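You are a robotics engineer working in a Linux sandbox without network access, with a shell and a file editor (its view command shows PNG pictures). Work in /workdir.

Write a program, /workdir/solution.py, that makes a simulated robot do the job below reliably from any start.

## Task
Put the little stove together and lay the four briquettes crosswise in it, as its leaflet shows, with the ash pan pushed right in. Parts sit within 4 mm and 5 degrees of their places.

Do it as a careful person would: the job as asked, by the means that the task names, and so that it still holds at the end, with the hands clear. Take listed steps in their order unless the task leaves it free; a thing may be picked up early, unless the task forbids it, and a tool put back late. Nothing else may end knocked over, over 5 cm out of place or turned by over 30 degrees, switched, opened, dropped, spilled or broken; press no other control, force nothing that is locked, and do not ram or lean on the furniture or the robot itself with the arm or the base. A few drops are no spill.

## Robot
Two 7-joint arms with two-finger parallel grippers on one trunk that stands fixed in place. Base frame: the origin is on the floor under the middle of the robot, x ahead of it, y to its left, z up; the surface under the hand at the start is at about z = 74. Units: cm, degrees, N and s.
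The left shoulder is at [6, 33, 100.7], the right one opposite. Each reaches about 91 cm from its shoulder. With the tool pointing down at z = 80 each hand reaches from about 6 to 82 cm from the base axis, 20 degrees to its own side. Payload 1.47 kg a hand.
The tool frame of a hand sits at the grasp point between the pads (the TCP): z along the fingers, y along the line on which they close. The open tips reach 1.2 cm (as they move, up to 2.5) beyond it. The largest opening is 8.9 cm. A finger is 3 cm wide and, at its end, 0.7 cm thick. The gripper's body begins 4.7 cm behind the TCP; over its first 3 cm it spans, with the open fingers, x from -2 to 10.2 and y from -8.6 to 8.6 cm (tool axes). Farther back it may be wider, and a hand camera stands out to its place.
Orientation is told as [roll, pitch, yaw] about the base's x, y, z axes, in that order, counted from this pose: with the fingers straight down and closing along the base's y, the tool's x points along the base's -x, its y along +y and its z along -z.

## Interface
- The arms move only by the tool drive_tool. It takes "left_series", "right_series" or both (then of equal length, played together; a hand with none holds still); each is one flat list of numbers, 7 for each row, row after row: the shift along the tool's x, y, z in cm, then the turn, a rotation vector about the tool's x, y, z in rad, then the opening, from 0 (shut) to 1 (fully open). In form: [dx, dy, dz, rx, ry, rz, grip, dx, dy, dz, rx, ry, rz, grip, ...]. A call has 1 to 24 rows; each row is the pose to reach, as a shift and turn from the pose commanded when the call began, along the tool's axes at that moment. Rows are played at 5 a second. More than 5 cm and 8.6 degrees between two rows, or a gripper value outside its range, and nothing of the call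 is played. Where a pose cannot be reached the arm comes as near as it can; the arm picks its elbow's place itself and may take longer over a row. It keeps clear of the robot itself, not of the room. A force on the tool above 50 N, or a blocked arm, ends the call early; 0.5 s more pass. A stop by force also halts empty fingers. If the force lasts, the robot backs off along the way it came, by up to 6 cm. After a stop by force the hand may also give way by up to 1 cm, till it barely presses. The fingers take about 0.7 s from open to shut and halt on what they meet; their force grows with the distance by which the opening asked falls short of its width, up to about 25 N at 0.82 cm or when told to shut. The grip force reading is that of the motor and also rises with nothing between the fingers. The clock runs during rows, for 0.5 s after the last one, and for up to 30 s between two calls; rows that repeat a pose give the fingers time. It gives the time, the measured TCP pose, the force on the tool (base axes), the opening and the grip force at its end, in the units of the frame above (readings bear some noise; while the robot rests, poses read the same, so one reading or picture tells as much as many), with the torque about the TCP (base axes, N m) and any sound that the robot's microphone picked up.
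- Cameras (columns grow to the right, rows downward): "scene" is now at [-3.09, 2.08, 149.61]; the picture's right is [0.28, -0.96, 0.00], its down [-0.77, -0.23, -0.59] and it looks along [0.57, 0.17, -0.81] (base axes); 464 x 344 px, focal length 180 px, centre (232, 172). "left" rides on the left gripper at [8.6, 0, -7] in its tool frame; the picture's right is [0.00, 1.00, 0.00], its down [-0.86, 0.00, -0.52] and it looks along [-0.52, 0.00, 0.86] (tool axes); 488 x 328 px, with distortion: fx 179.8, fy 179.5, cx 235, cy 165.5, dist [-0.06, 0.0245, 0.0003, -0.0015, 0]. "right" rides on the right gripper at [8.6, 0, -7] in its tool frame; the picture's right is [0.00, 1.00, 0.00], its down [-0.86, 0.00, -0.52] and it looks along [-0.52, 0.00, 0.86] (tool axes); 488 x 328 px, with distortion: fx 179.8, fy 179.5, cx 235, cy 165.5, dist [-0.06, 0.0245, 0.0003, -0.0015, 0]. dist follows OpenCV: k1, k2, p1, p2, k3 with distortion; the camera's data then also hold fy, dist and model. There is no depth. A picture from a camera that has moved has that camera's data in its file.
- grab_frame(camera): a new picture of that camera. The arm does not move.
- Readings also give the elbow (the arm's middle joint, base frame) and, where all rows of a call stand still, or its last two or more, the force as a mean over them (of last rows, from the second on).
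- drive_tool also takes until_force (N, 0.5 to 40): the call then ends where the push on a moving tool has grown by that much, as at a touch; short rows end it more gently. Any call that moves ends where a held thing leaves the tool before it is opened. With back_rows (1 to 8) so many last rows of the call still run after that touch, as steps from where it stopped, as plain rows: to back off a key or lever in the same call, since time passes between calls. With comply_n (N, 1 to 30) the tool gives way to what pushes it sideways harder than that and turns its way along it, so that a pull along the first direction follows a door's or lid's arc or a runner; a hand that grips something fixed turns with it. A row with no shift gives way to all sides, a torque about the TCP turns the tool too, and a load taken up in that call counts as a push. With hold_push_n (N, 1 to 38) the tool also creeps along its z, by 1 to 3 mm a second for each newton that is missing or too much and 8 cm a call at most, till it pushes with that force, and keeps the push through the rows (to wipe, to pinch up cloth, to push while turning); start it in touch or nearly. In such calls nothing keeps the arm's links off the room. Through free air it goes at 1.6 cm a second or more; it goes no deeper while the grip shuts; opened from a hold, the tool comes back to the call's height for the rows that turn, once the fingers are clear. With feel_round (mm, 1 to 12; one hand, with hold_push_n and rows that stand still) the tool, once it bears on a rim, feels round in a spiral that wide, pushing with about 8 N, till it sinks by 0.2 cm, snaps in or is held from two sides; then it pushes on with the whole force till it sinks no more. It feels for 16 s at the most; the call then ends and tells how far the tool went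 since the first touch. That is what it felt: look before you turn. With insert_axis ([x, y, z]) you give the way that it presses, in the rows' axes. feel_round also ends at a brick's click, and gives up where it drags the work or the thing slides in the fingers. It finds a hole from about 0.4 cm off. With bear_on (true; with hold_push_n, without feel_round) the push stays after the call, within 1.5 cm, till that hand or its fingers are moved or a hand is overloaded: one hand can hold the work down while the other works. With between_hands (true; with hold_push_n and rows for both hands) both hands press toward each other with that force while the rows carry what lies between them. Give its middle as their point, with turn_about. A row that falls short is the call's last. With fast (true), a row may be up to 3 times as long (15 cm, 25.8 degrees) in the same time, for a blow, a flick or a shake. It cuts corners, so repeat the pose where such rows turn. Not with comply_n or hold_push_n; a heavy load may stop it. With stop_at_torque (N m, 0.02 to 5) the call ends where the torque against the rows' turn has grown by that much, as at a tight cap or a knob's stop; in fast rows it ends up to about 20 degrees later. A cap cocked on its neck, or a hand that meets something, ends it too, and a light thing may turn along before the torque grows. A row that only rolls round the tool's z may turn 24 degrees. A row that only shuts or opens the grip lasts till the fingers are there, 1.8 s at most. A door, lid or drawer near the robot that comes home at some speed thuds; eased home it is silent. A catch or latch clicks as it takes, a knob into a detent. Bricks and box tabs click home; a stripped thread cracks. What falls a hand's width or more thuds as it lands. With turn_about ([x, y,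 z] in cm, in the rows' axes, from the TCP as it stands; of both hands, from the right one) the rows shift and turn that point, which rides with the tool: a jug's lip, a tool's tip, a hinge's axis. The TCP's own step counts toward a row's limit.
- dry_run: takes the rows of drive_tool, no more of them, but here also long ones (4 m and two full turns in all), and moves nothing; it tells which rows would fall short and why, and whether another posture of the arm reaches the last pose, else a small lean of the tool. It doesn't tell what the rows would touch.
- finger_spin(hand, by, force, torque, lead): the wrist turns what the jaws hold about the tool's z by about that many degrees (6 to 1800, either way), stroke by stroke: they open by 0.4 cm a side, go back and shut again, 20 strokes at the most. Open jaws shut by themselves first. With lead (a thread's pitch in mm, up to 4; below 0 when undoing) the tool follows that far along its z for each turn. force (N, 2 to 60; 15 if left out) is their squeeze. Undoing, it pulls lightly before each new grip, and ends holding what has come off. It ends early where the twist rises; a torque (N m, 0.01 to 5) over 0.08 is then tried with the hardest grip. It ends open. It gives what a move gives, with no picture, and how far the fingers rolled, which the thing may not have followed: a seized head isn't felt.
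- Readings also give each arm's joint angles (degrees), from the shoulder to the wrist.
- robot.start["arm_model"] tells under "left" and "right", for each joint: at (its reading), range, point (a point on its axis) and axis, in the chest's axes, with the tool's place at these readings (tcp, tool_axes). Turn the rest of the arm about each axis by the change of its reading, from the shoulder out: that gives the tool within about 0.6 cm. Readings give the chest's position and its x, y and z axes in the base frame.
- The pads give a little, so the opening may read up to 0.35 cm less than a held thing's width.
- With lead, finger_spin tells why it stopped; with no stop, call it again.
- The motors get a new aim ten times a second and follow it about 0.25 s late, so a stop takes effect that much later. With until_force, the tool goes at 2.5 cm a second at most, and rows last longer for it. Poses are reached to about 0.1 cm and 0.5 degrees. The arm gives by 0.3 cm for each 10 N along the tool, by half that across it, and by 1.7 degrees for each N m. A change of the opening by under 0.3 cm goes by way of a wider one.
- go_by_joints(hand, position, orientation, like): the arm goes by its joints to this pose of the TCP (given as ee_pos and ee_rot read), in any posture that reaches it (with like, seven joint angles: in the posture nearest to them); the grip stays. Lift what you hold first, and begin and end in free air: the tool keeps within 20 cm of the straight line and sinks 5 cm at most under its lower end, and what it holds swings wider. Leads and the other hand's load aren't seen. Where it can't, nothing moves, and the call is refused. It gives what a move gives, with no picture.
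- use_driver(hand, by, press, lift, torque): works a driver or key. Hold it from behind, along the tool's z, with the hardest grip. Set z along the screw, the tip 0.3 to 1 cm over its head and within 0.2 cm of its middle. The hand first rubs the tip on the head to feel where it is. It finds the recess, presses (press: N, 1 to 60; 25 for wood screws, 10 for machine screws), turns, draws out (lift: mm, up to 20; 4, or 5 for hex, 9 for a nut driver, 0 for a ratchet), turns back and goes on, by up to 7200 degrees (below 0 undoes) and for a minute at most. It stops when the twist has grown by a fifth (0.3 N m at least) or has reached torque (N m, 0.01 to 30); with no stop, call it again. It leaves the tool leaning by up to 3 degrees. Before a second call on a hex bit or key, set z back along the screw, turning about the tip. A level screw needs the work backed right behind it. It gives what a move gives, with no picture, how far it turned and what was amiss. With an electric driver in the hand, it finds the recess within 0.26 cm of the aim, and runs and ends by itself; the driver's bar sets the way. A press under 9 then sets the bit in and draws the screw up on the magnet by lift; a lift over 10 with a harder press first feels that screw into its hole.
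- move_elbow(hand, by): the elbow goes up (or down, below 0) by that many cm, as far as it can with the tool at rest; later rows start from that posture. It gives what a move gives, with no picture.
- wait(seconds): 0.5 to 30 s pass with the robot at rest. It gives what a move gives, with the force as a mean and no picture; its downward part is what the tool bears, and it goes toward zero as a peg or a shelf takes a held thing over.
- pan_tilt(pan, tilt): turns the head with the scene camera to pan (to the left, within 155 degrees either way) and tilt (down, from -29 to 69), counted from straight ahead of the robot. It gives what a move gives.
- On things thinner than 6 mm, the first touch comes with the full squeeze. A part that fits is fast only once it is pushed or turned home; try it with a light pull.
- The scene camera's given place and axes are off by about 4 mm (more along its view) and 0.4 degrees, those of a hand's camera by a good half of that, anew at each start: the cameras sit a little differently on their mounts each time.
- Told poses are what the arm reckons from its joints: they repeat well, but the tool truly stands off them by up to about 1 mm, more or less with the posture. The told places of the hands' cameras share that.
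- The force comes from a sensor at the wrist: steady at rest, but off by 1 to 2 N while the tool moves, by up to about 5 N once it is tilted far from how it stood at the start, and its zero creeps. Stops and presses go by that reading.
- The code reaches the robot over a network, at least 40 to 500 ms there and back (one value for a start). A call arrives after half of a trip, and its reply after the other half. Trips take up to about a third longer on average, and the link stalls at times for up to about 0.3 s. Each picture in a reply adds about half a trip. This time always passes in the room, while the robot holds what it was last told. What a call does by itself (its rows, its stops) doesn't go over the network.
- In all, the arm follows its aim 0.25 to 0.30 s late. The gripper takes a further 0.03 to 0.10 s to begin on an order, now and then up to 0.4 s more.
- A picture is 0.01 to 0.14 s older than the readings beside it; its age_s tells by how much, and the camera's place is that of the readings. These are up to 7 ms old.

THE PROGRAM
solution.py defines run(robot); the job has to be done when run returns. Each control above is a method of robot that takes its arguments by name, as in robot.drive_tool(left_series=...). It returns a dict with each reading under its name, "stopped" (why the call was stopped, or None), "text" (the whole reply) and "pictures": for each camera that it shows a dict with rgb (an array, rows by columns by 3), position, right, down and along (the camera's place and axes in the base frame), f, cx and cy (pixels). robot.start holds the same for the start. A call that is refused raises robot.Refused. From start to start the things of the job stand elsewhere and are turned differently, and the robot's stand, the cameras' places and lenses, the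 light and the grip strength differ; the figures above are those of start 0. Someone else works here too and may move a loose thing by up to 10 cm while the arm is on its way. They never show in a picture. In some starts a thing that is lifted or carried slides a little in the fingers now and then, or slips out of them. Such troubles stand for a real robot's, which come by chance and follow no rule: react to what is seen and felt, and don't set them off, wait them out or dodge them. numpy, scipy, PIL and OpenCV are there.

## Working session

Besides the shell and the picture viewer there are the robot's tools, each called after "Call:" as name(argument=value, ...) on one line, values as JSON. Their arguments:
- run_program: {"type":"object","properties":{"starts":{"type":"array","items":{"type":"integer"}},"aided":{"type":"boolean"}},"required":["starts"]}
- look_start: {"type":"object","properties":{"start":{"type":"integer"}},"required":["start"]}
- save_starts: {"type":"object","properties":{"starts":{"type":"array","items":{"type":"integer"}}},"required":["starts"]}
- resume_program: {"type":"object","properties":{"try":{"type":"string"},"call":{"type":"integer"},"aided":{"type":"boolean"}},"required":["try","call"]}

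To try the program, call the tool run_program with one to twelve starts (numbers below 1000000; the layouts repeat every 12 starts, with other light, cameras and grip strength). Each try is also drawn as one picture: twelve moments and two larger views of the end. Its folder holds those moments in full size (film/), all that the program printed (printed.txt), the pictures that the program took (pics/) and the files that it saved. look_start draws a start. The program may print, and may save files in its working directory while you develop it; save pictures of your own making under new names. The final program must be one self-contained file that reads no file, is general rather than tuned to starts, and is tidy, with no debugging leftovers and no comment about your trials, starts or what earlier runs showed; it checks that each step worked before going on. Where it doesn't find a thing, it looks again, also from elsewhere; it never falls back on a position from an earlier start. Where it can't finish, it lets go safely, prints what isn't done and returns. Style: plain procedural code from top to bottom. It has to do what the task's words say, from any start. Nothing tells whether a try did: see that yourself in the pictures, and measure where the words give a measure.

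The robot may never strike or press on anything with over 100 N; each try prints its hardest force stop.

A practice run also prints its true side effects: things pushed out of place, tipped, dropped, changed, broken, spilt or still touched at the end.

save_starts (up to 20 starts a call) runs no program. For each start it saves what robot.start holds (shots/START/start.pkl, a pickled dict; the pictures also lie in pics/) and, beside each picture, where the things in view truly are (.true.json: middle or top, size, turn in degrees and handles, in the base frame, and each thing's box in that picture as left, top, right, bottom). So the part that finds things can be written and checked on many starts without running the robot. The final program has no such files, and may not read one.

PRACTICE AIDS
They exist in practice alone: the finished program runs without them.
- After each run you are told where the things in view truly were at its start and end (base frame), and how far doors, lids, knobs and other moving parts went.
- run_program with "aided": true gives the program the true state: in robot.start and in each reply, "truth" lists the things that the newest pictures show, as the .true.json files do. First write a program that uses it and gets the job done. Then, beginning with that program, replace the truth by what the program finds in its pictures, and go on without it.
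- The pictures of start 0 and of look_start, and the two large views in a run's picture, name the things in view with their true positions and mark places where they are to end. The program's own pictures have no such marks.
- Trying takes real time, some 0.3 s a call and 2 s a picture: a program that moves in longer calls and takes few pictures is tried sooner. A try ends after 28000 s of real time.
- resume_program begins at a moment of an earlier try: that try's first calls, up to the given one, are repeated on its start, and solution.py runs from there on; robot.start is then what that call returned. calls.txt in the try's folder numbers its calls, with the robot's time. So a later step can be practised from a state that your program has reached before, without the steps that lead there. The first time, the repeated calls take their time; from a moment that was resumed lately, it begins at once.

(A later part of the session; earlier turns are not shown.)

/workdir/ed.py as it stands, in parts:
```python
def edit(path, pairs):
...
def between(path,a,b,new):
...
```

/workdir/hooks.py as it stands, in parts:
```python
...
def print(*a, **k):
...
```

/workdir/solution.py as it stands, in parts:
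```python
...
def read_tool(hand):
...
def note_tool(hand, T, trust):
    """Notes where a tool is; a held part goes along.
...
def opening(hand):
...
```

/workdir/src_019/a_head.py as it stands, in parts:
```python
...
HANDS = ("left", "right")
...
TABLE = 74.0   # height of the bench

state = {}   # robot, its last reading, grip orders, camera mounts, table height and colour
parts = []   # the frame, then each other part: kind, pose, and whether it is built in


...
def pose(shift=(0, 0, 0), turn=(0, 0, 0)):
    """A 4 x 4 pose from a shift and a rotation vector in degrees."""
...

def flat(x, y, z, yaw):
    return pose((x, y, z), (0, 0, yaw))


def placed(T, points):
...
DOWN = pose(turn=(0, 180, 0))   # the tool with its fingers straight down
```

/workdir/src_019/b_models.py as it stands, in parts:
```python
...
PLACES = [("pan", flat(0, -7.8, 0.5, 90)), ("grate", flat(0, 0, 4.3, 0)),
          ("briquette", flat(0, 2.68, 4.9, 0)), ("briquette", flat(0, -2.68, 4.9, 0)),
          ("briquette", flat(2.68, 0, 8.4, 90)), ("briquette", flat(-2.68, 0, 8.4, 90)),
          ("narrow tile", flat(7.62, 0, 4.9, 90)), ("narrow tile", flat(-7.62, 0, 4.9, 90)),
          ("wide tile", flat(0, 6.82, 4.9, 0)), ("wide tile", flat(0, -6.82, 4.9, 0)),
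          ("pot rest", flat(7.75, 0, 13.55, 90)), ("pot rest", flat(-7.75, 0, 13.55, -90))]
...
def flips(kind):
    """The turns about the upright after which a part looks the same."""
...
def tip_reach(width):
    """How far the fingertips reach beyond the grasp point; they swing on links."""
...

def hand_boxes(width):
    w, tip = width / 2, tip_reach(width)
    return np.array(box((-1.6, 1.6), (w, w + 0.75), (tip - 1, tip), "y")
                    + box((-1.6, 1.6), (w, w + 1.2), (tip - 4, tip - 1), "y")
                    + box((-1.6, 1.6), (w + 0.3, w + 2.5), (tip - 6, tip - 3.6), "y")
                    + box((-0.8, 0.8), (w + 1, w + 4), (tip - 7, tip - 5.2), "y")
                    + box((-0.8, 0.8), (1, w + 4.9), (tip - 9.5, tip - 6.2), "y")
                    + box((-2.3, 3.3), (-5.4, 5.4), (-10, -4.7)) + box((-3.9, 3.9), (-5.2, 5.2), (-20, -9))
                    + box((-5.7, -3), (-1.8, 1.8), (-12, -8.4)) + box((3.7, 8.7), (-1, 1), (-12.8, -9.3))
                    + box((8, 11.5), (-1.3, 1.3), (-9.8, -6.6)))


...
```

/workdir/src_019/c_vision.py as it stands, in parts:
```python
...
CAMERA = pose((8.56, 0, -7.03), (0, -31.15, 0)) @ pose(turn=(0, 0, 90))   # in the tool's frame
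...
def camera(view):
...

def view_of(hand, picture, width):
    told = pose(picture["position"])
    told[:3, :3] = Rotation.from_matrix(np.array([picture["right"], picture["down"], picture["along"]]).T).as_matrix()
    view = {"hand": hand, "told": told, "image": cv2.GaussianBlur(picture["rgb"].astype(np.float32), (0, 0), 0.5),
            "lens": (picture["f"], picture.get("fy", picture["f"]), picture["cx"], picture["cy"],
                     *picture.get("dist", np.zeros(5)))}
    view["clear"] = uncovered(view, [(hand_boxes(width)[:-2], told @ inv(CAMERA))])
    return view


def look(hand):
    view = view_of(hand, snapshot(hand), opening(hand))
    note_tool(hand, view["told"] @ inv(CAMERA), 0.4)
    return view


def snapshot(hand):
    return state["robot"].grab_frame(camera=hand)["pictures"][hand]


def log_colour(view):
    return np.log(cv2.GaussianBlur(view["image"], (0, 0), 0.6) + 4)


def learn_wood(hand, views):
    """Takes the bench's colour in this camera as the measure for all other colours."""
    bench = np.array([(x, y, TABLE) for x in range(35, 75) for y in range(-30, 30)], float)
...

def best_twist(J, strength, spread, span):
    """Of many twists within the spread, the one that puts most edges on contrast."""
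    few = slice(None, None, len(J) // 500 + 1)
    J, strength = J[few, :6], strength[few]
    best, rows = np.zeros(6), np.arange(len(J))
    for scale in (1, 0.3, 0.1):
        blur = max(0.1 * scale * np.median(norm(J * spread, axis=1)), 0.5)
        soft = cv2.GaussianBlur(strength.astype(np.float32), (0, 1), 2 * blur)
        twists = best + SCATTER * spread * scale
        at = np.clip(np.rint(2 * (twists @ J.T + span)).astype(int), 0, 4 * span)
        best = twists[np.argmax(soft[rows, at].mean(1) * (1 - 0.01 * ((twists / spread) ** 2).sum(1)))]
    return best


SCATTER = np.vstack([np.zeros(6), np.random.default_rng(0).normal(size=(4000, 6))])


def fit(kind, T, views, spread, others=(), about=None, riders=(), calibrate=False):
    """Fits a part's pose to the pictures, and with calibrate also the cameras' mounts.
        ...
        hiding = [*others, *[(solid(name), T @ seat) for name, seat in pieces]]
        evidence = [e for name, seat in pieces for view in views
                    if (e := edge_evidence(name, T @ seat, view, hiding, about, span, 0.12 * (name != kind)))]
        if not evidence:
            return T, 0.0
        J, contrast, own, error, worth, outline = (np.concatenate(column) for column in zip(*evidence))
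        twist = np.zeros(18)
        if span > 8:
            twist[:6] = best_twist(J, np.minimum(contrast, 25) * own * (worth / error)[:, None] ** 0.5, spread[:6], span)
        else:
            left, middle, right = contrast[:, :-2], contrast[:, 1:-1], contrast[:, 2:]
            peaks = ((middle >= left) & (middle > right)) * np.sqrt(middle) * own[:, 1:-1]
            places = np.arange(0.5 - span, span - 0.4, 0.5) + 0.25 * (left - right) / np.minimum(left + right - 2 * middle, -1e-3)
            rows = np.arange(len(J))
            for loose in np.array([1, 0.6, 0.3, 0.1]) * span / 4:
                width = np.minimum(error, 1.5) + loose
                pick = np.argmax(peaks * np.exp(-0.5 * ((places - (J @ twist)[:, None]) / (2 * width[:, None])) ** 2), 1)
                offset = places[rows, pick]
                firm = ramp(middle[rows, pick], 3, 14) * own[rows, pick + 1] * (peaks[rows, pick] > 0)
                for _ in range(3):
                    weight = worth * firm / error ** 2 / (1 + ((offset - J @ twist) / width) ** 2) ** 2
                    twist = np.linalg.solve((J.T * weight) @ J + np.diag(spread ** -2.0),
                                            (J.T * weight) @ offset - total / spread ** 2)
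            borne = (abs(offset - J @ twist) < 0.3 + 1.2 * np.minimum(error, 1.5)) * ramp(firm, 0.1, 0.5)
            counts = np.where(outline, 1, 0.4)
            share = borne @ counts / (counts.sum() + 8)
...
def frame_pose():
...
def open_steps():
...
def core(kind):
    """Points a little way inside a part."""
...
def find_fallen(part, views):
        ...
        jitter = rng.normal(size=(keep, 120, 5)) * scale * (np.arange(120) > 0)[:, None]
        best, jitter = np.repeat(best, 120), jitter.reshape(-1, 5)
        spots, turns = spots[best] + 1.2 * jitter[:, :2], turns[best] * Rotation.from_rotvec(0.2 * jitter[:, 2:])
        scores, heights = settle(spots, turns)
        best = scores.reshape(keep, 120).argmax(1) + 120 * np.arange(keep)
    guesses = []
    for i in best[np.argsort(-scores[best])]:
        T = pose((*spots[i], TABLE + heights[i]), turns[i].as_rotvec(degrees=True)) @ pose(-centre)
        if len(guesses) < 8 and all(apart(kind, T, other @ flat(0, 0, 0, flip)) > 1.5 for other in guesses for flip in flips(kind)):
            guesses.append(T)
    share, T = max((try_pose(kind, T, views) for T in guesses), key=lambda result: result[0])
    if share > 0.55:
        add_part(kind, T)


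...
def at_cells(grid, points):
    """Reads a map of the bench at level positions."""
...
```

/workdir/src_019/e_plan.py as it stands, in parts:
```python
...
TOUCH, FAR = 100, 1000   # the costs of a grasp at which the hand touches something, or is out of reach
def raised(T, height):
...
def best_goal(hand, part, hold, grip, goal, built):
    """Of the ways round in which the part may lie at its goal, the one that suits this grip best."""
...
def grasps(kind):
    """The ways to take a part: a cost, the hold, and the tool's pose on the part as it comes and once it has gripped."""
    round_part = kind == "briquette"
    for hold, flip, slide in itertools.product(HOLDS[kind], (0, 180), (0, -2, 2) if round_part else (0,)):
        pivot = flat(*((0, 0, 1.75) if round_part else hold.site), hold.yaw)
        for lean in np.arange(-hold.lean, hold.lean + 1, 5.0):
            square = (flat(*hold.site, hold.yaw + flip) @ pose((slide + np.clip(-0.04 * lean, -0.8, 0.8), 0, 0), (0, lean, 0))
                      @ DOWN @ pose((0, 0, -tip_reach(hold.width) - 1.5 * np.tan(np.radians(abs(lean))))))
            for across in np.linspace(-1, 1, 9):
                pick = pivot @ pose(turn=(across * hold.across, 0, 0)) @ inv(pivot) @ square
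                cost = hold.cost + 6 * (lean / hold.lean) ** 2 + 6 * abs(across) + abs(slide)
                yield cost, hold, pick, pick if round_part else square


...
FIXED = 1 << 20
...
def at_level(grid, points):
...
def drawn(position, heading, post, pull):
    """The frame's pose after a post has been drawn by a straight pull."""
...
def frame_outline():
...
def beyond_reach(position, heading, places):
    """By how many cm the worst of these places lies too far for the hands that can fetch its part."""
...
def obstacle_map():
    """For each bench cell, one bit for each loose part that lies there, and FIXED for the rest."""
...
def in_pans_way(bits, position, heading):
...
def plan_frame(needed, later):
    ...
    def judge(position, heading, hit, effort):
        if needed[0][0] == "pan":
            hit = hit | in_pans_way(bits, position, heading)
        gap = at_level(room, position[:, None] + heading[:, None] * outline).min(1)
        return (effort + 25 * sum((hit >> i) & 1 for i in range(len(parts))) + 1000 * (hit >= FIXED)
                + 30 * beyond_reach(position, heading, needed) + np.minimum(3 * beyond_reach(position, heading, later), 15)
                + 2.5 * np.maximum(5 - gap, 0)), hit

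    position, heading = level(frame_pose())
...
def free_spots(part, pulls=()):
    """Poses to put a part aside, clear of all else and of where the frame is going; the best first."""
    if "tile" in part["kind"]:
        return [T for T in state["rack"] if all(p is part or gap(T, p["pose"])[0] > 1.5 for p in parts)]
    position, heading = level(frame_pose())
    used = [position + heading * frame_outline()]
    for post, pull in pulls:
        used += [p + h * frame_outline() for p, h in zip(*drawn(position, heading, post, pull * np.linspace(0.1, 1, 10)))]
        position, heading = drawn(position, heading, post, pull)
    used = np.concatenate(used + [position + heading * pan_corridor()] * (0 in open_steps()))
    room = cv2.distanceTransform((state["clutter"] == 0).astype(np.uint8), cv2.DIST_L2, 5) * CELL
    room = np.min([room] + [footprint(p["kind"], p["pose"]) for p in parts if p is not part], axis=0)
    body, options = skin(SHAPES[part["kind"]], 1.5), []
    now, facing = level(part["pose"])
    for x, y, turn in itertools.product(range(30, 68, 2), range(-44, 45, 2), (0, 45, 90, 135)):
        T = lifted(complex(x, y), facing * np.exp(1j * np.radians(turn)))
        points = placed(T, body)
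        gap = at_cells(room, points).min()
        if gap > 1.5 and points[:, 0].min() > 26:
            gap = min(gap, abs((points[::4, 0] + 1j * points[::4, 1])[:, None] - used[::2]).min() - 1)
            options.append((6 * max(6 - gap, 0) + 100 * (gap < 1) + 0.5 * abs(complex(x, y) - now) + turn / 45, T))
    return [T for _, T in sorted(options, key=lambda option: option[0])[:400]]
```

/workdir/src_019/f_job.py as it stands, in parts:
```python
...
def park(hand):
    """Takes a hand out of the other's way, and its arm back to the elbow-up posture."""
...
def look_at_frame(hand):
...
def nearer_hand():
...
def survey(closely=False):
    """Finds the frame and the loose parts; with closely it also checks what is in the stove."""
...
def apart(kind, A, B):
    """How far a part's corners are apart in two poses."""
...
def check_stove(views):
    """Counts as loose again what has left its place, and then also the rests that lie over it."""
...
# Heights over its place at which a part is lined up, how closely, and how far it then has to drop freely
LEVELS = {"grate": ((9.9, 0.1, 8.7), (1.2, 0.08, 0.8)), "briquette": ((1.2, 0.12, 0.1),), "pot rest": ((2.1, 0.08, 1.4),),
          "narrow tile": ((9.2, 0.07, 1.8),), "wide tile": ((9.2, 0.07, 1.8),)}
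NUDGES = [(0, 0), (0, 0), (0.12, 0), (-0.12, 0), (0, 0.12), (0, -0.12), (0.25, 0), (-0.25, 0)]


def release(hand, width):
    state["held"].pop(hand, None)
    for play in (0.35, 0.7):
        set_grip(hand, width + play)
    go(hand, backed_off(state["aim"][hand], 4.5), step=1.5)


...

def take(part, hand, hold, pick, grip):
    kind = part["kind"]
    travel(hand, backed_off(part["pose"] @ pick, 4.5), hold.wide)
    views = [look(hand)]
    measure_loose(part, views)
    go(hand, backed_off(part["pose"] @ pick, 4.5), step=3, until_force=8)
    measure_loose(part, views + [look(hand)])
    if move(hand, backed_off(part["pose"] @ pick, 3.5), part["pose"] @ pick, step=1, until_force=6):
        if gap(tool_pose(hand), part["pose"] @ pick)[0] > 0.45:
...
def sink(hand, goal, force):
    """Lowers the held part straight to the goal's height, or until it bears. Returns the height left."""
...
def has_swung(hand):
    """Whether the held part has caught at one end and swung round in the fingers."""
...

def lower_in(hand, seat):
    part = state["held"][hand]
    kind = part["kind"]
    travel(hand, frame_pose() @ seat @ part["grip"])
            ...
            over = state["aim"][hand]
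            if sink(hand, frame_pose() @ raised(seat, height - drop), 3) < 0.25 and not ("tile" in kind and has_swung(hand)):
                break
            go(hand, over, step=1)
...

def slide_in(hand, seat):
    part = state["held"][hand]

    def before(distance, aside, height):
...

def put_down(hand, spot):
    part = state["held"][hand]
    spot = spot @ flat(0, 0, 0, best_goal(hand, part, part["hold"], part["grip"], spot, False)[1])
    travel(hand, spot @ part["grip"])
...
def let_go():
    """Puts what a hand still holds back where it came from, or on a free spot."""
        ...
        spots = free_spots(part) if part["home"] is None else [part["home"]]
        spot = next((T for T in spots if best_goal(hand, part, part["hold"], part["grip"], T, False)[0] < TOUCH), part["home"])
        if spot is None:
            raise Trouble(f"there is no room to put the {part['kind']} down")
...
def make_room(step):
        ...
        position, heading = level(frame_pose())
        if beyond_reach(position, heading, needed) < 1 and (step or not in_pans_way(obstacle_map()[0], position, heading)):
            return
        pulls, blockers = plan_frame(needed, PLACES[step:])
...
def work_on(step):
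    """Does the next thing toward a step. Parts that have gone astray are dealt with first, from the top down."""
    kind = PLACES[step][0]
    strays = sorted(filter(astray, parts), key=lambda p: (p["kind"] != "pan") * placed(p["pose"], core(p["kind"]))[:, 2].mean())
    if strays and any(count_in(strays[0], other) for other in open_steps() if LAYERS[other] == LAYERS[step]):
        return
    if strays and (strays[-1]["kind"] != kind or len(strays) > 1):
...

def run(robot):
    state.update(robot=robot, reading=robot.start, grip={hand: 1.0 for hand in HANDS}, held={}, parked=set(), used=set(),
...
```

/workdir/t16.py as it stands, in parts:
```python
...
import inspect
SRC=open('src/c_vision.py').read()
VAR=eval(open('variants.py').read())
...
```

```bash
cd /workdir && cat > /tmp/tidy.py <<'EOF'
from ed import edit, between
edit('src/a_head.py', [
('''state = {}   # robot, its last reading, grip orders, camera mounts, table height and colour
parts = []   # the frame, then each other part: kind, pose, and whether it is built in
''', '''state = {}   # the robot, its hands and what they hold, the cameras' mounts, and maps of the bench
parts = []   # the frame, then each other part: its kind, its pose, and the step in which it was built in
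'''),
('''def flat(x, y, z, yaw):
''', '''def flat(x, y, z, yaw):
    """A level pose."""
'''),
])
edit('src/b_models.py', [
('''def hand_boxes(width):
''', '''def hand_boxes(width):
    """The hand at this opening, in the tool's frame; the last two boxes are its camera."""
'''),
])
edit('src/c_vision.py', [
('''def view_of(hand, picture, width):
''', '''def view_of(hand, picture, width):
    """A picture with its camera's told pose and lens, and a mask of what the fingers leave clear."""
'''),
('''def look(hand):
    view = view_of(hand, snapshot(hand), opening(hand))
    note_tool(hand, view["told"] @ inv(CAMERA), 0.4)
    return view


def snapshot(hand):
    return state["robot"].grab_frame(camera=hand)["pictures"][hand]
''', '''def snapshot(hand):
    return state["robot"].grab_frame(camera=hand)["pictures"][hand]


def look(hand):
    """Takes a picture. The camera's place in it is also a fine reading of the tool's pose."""
    view = view_of(hand, snapshot(hand), opening(hand))
    note_tool(hand, view["told"] @ inv(CAMERA), 0.4)
    return view
'''),
('''            twist[:6] = best_twist(J, np.minimum(contrast, 25) * own * (worth / error)[:, None] ** 0.5, spread[:6], span)
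''', '''            strength = np.minimum(contrast, 25) * own * (worth / error)[:, None] ** 0.5
            twist[:6] = best_twist(J, strength, spread[:6], span)
'''),
('''            places = np.arange(0.5 - span, span - 0.4, 0.5) + 0.25 * (left - right) / np.minimum(left + right - 2 * middle, -1e-3)
''', '''            bend = np.minimum(left + right - 2 * middle, -1e-3)
            places = np.arange(0.5 - span, span - 0.4, 0.5) + 0.25 * (left - right) / bend
'''),
('''                pick = np.argmax(peaks * np.exp(-0.5 * ((places - (J @ twist)[:, None]) / (2 * width[:, None])) ** 2), 1)
''', '''                nearness = np.exp(-0.5 * ((places - (J @ twist)[:, None]) / (2 * width[:, None])) ** 2)
                pick = np.argmax(peaks * nearness, 1)
'''),
('''        if len(guesses) < 8 and all(apart(kind, T, other @ flat(0, 0, 0, flip)) > 1.5 for other in guesses for flip in flips(kind)):
''', '''        known = [other @ flat(0, 0, 0, flip) for other in guesses for flip in flips(kind)]
        if len(guesses) < 8 and all(apart(kind, T, other) > 1.5 for other in known):
'''),
('''def best_twist(J, strength, spread, span):''', '''SCATTER = np.vstack([np.zeros(6), np.random.default_rng(0).normal(size=(4000, 6))])


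def best_twist(J, strength, spread, span):'''),
('''    return best


SCATTER = np.vstack([np.zeros(6), np.random.default_rng(0).normal(size=(4000, 6))])
''', '''    return best
'''),
])
edit('src/e_plan.py', [
('''    """The ways to take a part: a cost, the hold, and the tool's pose on the part as it comes and once it has gripped."""
''', '''    """The ways to take a part: a cost, the hold, and the tool's pose on it before and after the fingers shut."""
'''),
('''            square = (flat(*hold.site, hold.yaw + flip) @ pose((slide + np.clip(-0.04 * lean, -0.8, 0.8), 0, 0), (0, lean, 0))
                      @ DOWN @ pose((0, 0, -tip_reach(hold.width) - 1.5 * np.tan(np.radians(abs(lean))))))
''', '''            along = slide + np.clip(-0.04 * lean, -0.8, 0.8)
            back = tip_reach(hold.width) + 1.5 * np.tan(np.radians(abs(lean)))
            square = flat(*hold.site, hold.yaw + flip) @ pose((along, 0, 0), (0, lean, 0)) @ DOWN @ pose((0, 0, -back))
'''),
('''        gap = at_level(room, position[:, None] + heading[:, None] * outline).min(1)
        return (effort + 25 * sum((hit >> i) & 1 for i in range(len(parts))) + 1000 * (hit >= FIXED)
                + 30 * beyond_reach(position, heading, needed) + np.minimum(3 * beyond_reach(position, heading, later), 15)
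                + 2.5 * np.maximum(5 - gap, 0)), hit
''', '''        space = at_level(room, position[:, None] + heading[:, None] * outline).min(1)
        now, then = (beyond_reach(position, heading, places) for places in (needed, later))
        return (effort + 25 * sum((hit >> i) & 1 for i in range(len(parts))) + 1000 * (hit >= FIXED)
                + 30 * now + np.minimum(3 * then, 15) + 2.5 * np.maximum(5 - space, 0)), hit
'''),
('''        used += [p + h * frame_outline() for p, h in zip(*drawn(position, heading, post, pull * np.linspace(0.1, 1, 10)))]
''', '''        way = drawn(position, heading, post, pull * np.linspace(0.1, 1, 10))
        used += [p + h * frame_outline() for p, h in zip(*way)]
'''),
('''        gap = at_cells(room, points).min()
        if gap > 1.5 and points[:, 0].min() > 26:
            gap = min(gap, abs((points[::4, 0] + 1j * points[::4, 1])[:, None] - used[::2]).min() - 1)
            options.append((6 * max(6 - gap, 0) + 100 * (gap < 1) + 0.5 * abs(complex(x, y) - now) + turn / 45, T))
''', '''        space = at_cells(room, points).min()
        if space > 1.5 and points[:, 0].min() > 26:
            space = min(space, abs((points[::4, 0] + 1j * points[::4, 1])[:, None] - used[::2]).min() - 1)
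            options.append((6 * max(6 - space, 0) + 100 * (space < 1) + 0.5 * abs(complex(x, y) - now) + turn / 45, T))
'''),
])
edit('src/f_job.py', [
('''LEVELS = {"grate": ((9.9, 0.1, 8.7), (1.2, 0.08, 0.8)), "briquette": ((1.2, 0.12, 0.1),), "pot rest": ((2.1, 0.08, 1.4),),
          "narrow tile": ((9.2, 0.07, 1.8),), "wide tile": ((9.2, 0.07, 1.8),)}
''', '''LEVELS = {"grate": [(9.9, 0.1, 8.7), (1.2, 0.08, 0.8)], "briquette": [(1.2, 0.12, 0.1)],
          "narrow tile": [(9.2, 0.07, 1.8)], "wide tile": [(9.2, 0.07, 1.8)], "pot rest": [(2.1, 0.08, 1.4)]}
'''),
('''def release(hand, width):
''', '''def release(hand, width):
    """Opens the fingers a little way, gently, and draws them off upward."""
'''),
('''def take(part, hand, hold, pick, grip):
''', '''def take(part, hand, hold, pick, grip):
    """Measures a loose part from close by, grips it, checks the grip and lifts it free."""
'''),
('''def lower_in(hand, seat):
''', '''def lower_in(hand, seat):
    """Lowers the held part into its seat from above; where it catches, it goes up and is lined up anew."""
'''),
('''            if sink(hand, frame_pose() @ raised(seat, height - drop), 3) < 0.25 and not ("tile" in kind and has_swung(hand)):
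''', '''            short = sink(hand, frame_pose() @ raised(seat, height - drop), 3)
            if short < 0.25 and not ("tile" in kind and has_swung(hand)):
'''),
('''def slide_in(hand, seat):
''', '''def slide_in(hand, seat):
    """Slides the held pan through the frame's mouth until it stops."""
'''),
('''def put_down(hand, spot):
''', '''def put_down(hand, spot):
    """Sets the held part down on a spot, and lets it go once it bears."""
'''),
('''        spot = next((T for T in spots if best_goal(hand, part, part["hold"], part["grip"], T, False)[0] < TOUCH), part["home"])
''', '''        spots = (T for T in spots if best_goal(hand, part, part["hold"], part["grip"], T, False)[0] < TOUCH)
        spot = next(spots, part["home"])
'''),
('''        if beyond_reach(position, heading, needed) < 1 and (step or not in_pans_way(obstacle_map()[0], position, heading)):
''', '''        blocked = step == 0 and in_pans_way(obstacle_map()[0], position, heading)
        if beyond_reach(position, heading, needed) < 1 and not blocked:
'''),
('''    strays = sorted(filter(astray, parts), key=lambda p: (p["kind"] != "pan") * placed(p["pose"], core(p["kind"]))[:, 2].mean())
''', '''    strays = sorted(filter(astray, parts),
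                    key=lambda p: (p["kind"] != "pan") * placed(p["pose"], core(p["kind"]))[:, 2].mean())
'''),
])
between('src/f_job.py', 'def run(robot):', None, '''def withdraw():
    """Empties both hands and parks them. What cannot be put back is lowered until it bears, and let go there."""
    try:
        let_go()
    except Trouble as trouble:
        print(f"Setting down on the spot, as {trouble}.")
        for hand, part in list(state["held"].items()):
            sink(hand, pose((0, 0, TABLE - 0.5)), 3)
            release(hand, part["hold"].width)
    for hand in HANDS:
        park(hand)


def run(robot):
    """Works through the leaflet's steps. After any trouble it frees its hands and takes stock afresh."""
    state.update(robot=robot, reading=robot.start, grip={hand: 1.0 for hand in HANDS}, held={}, parked=set(),
                 used=set(), mount={hand: np.eye(4) for hand in HANDS}, wood={}, rack=[], lost=[])
    state["tool"] = {hand: read_tool(hand) for hand in HANDS}
    state["aim"] = dict(state["tool"])
    parts.clear()
    for attempt in range(14):
        try:
            withdraw()
            survey(closely=attempt > 0)
            for _ in range(3 * len(PLACES)):
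                if open_steps():
                    work_on(open_steps()[0])
            check_stove(look_at_frame(nearer_hand()))
            if not open_steps():
                break
        except Trouble as trouble:
            print(f"Looking again, as {trouble}.")
    try:
        withdraw()
    except Trouble as trouble:
        print(f"The hands are not clear: {trouble}.")
    left = [PLACES[step][0] for step in open_steps()]
    print("Not in place: " + ", ".join(left) if left else "The stove is together.")
''')
EOF
PYTHONPATH=. python /tmp/tidy.py && ./build.sh && awk 'length>120{print FILENAME": "FNR": "length}' src/*.py; python -m pyflakes solution.py 2>&1 | head; python - <<'EOF'
import ast,re
s=open('/workdir/solution.py').read()
t=ast.parse(s)
names=[n.name for n in t.body if isinstance(n,(ast.FunctionDef,ast.ClassDef))]+[x.id for n in t.body if isinstance(n,ast.Assign) for tt in n.targets for x in ast.walk(tt) if isinstance(x,ast.Name)]
print([n for n in names if len(re.findall(r'\b'+n+r'\b',s))<2])
print([n for n in set(names) if names.count(n)>1])
EOF
```

```text
1638 solution.py
python3.13: No module named pyflakes
[]
[]
```

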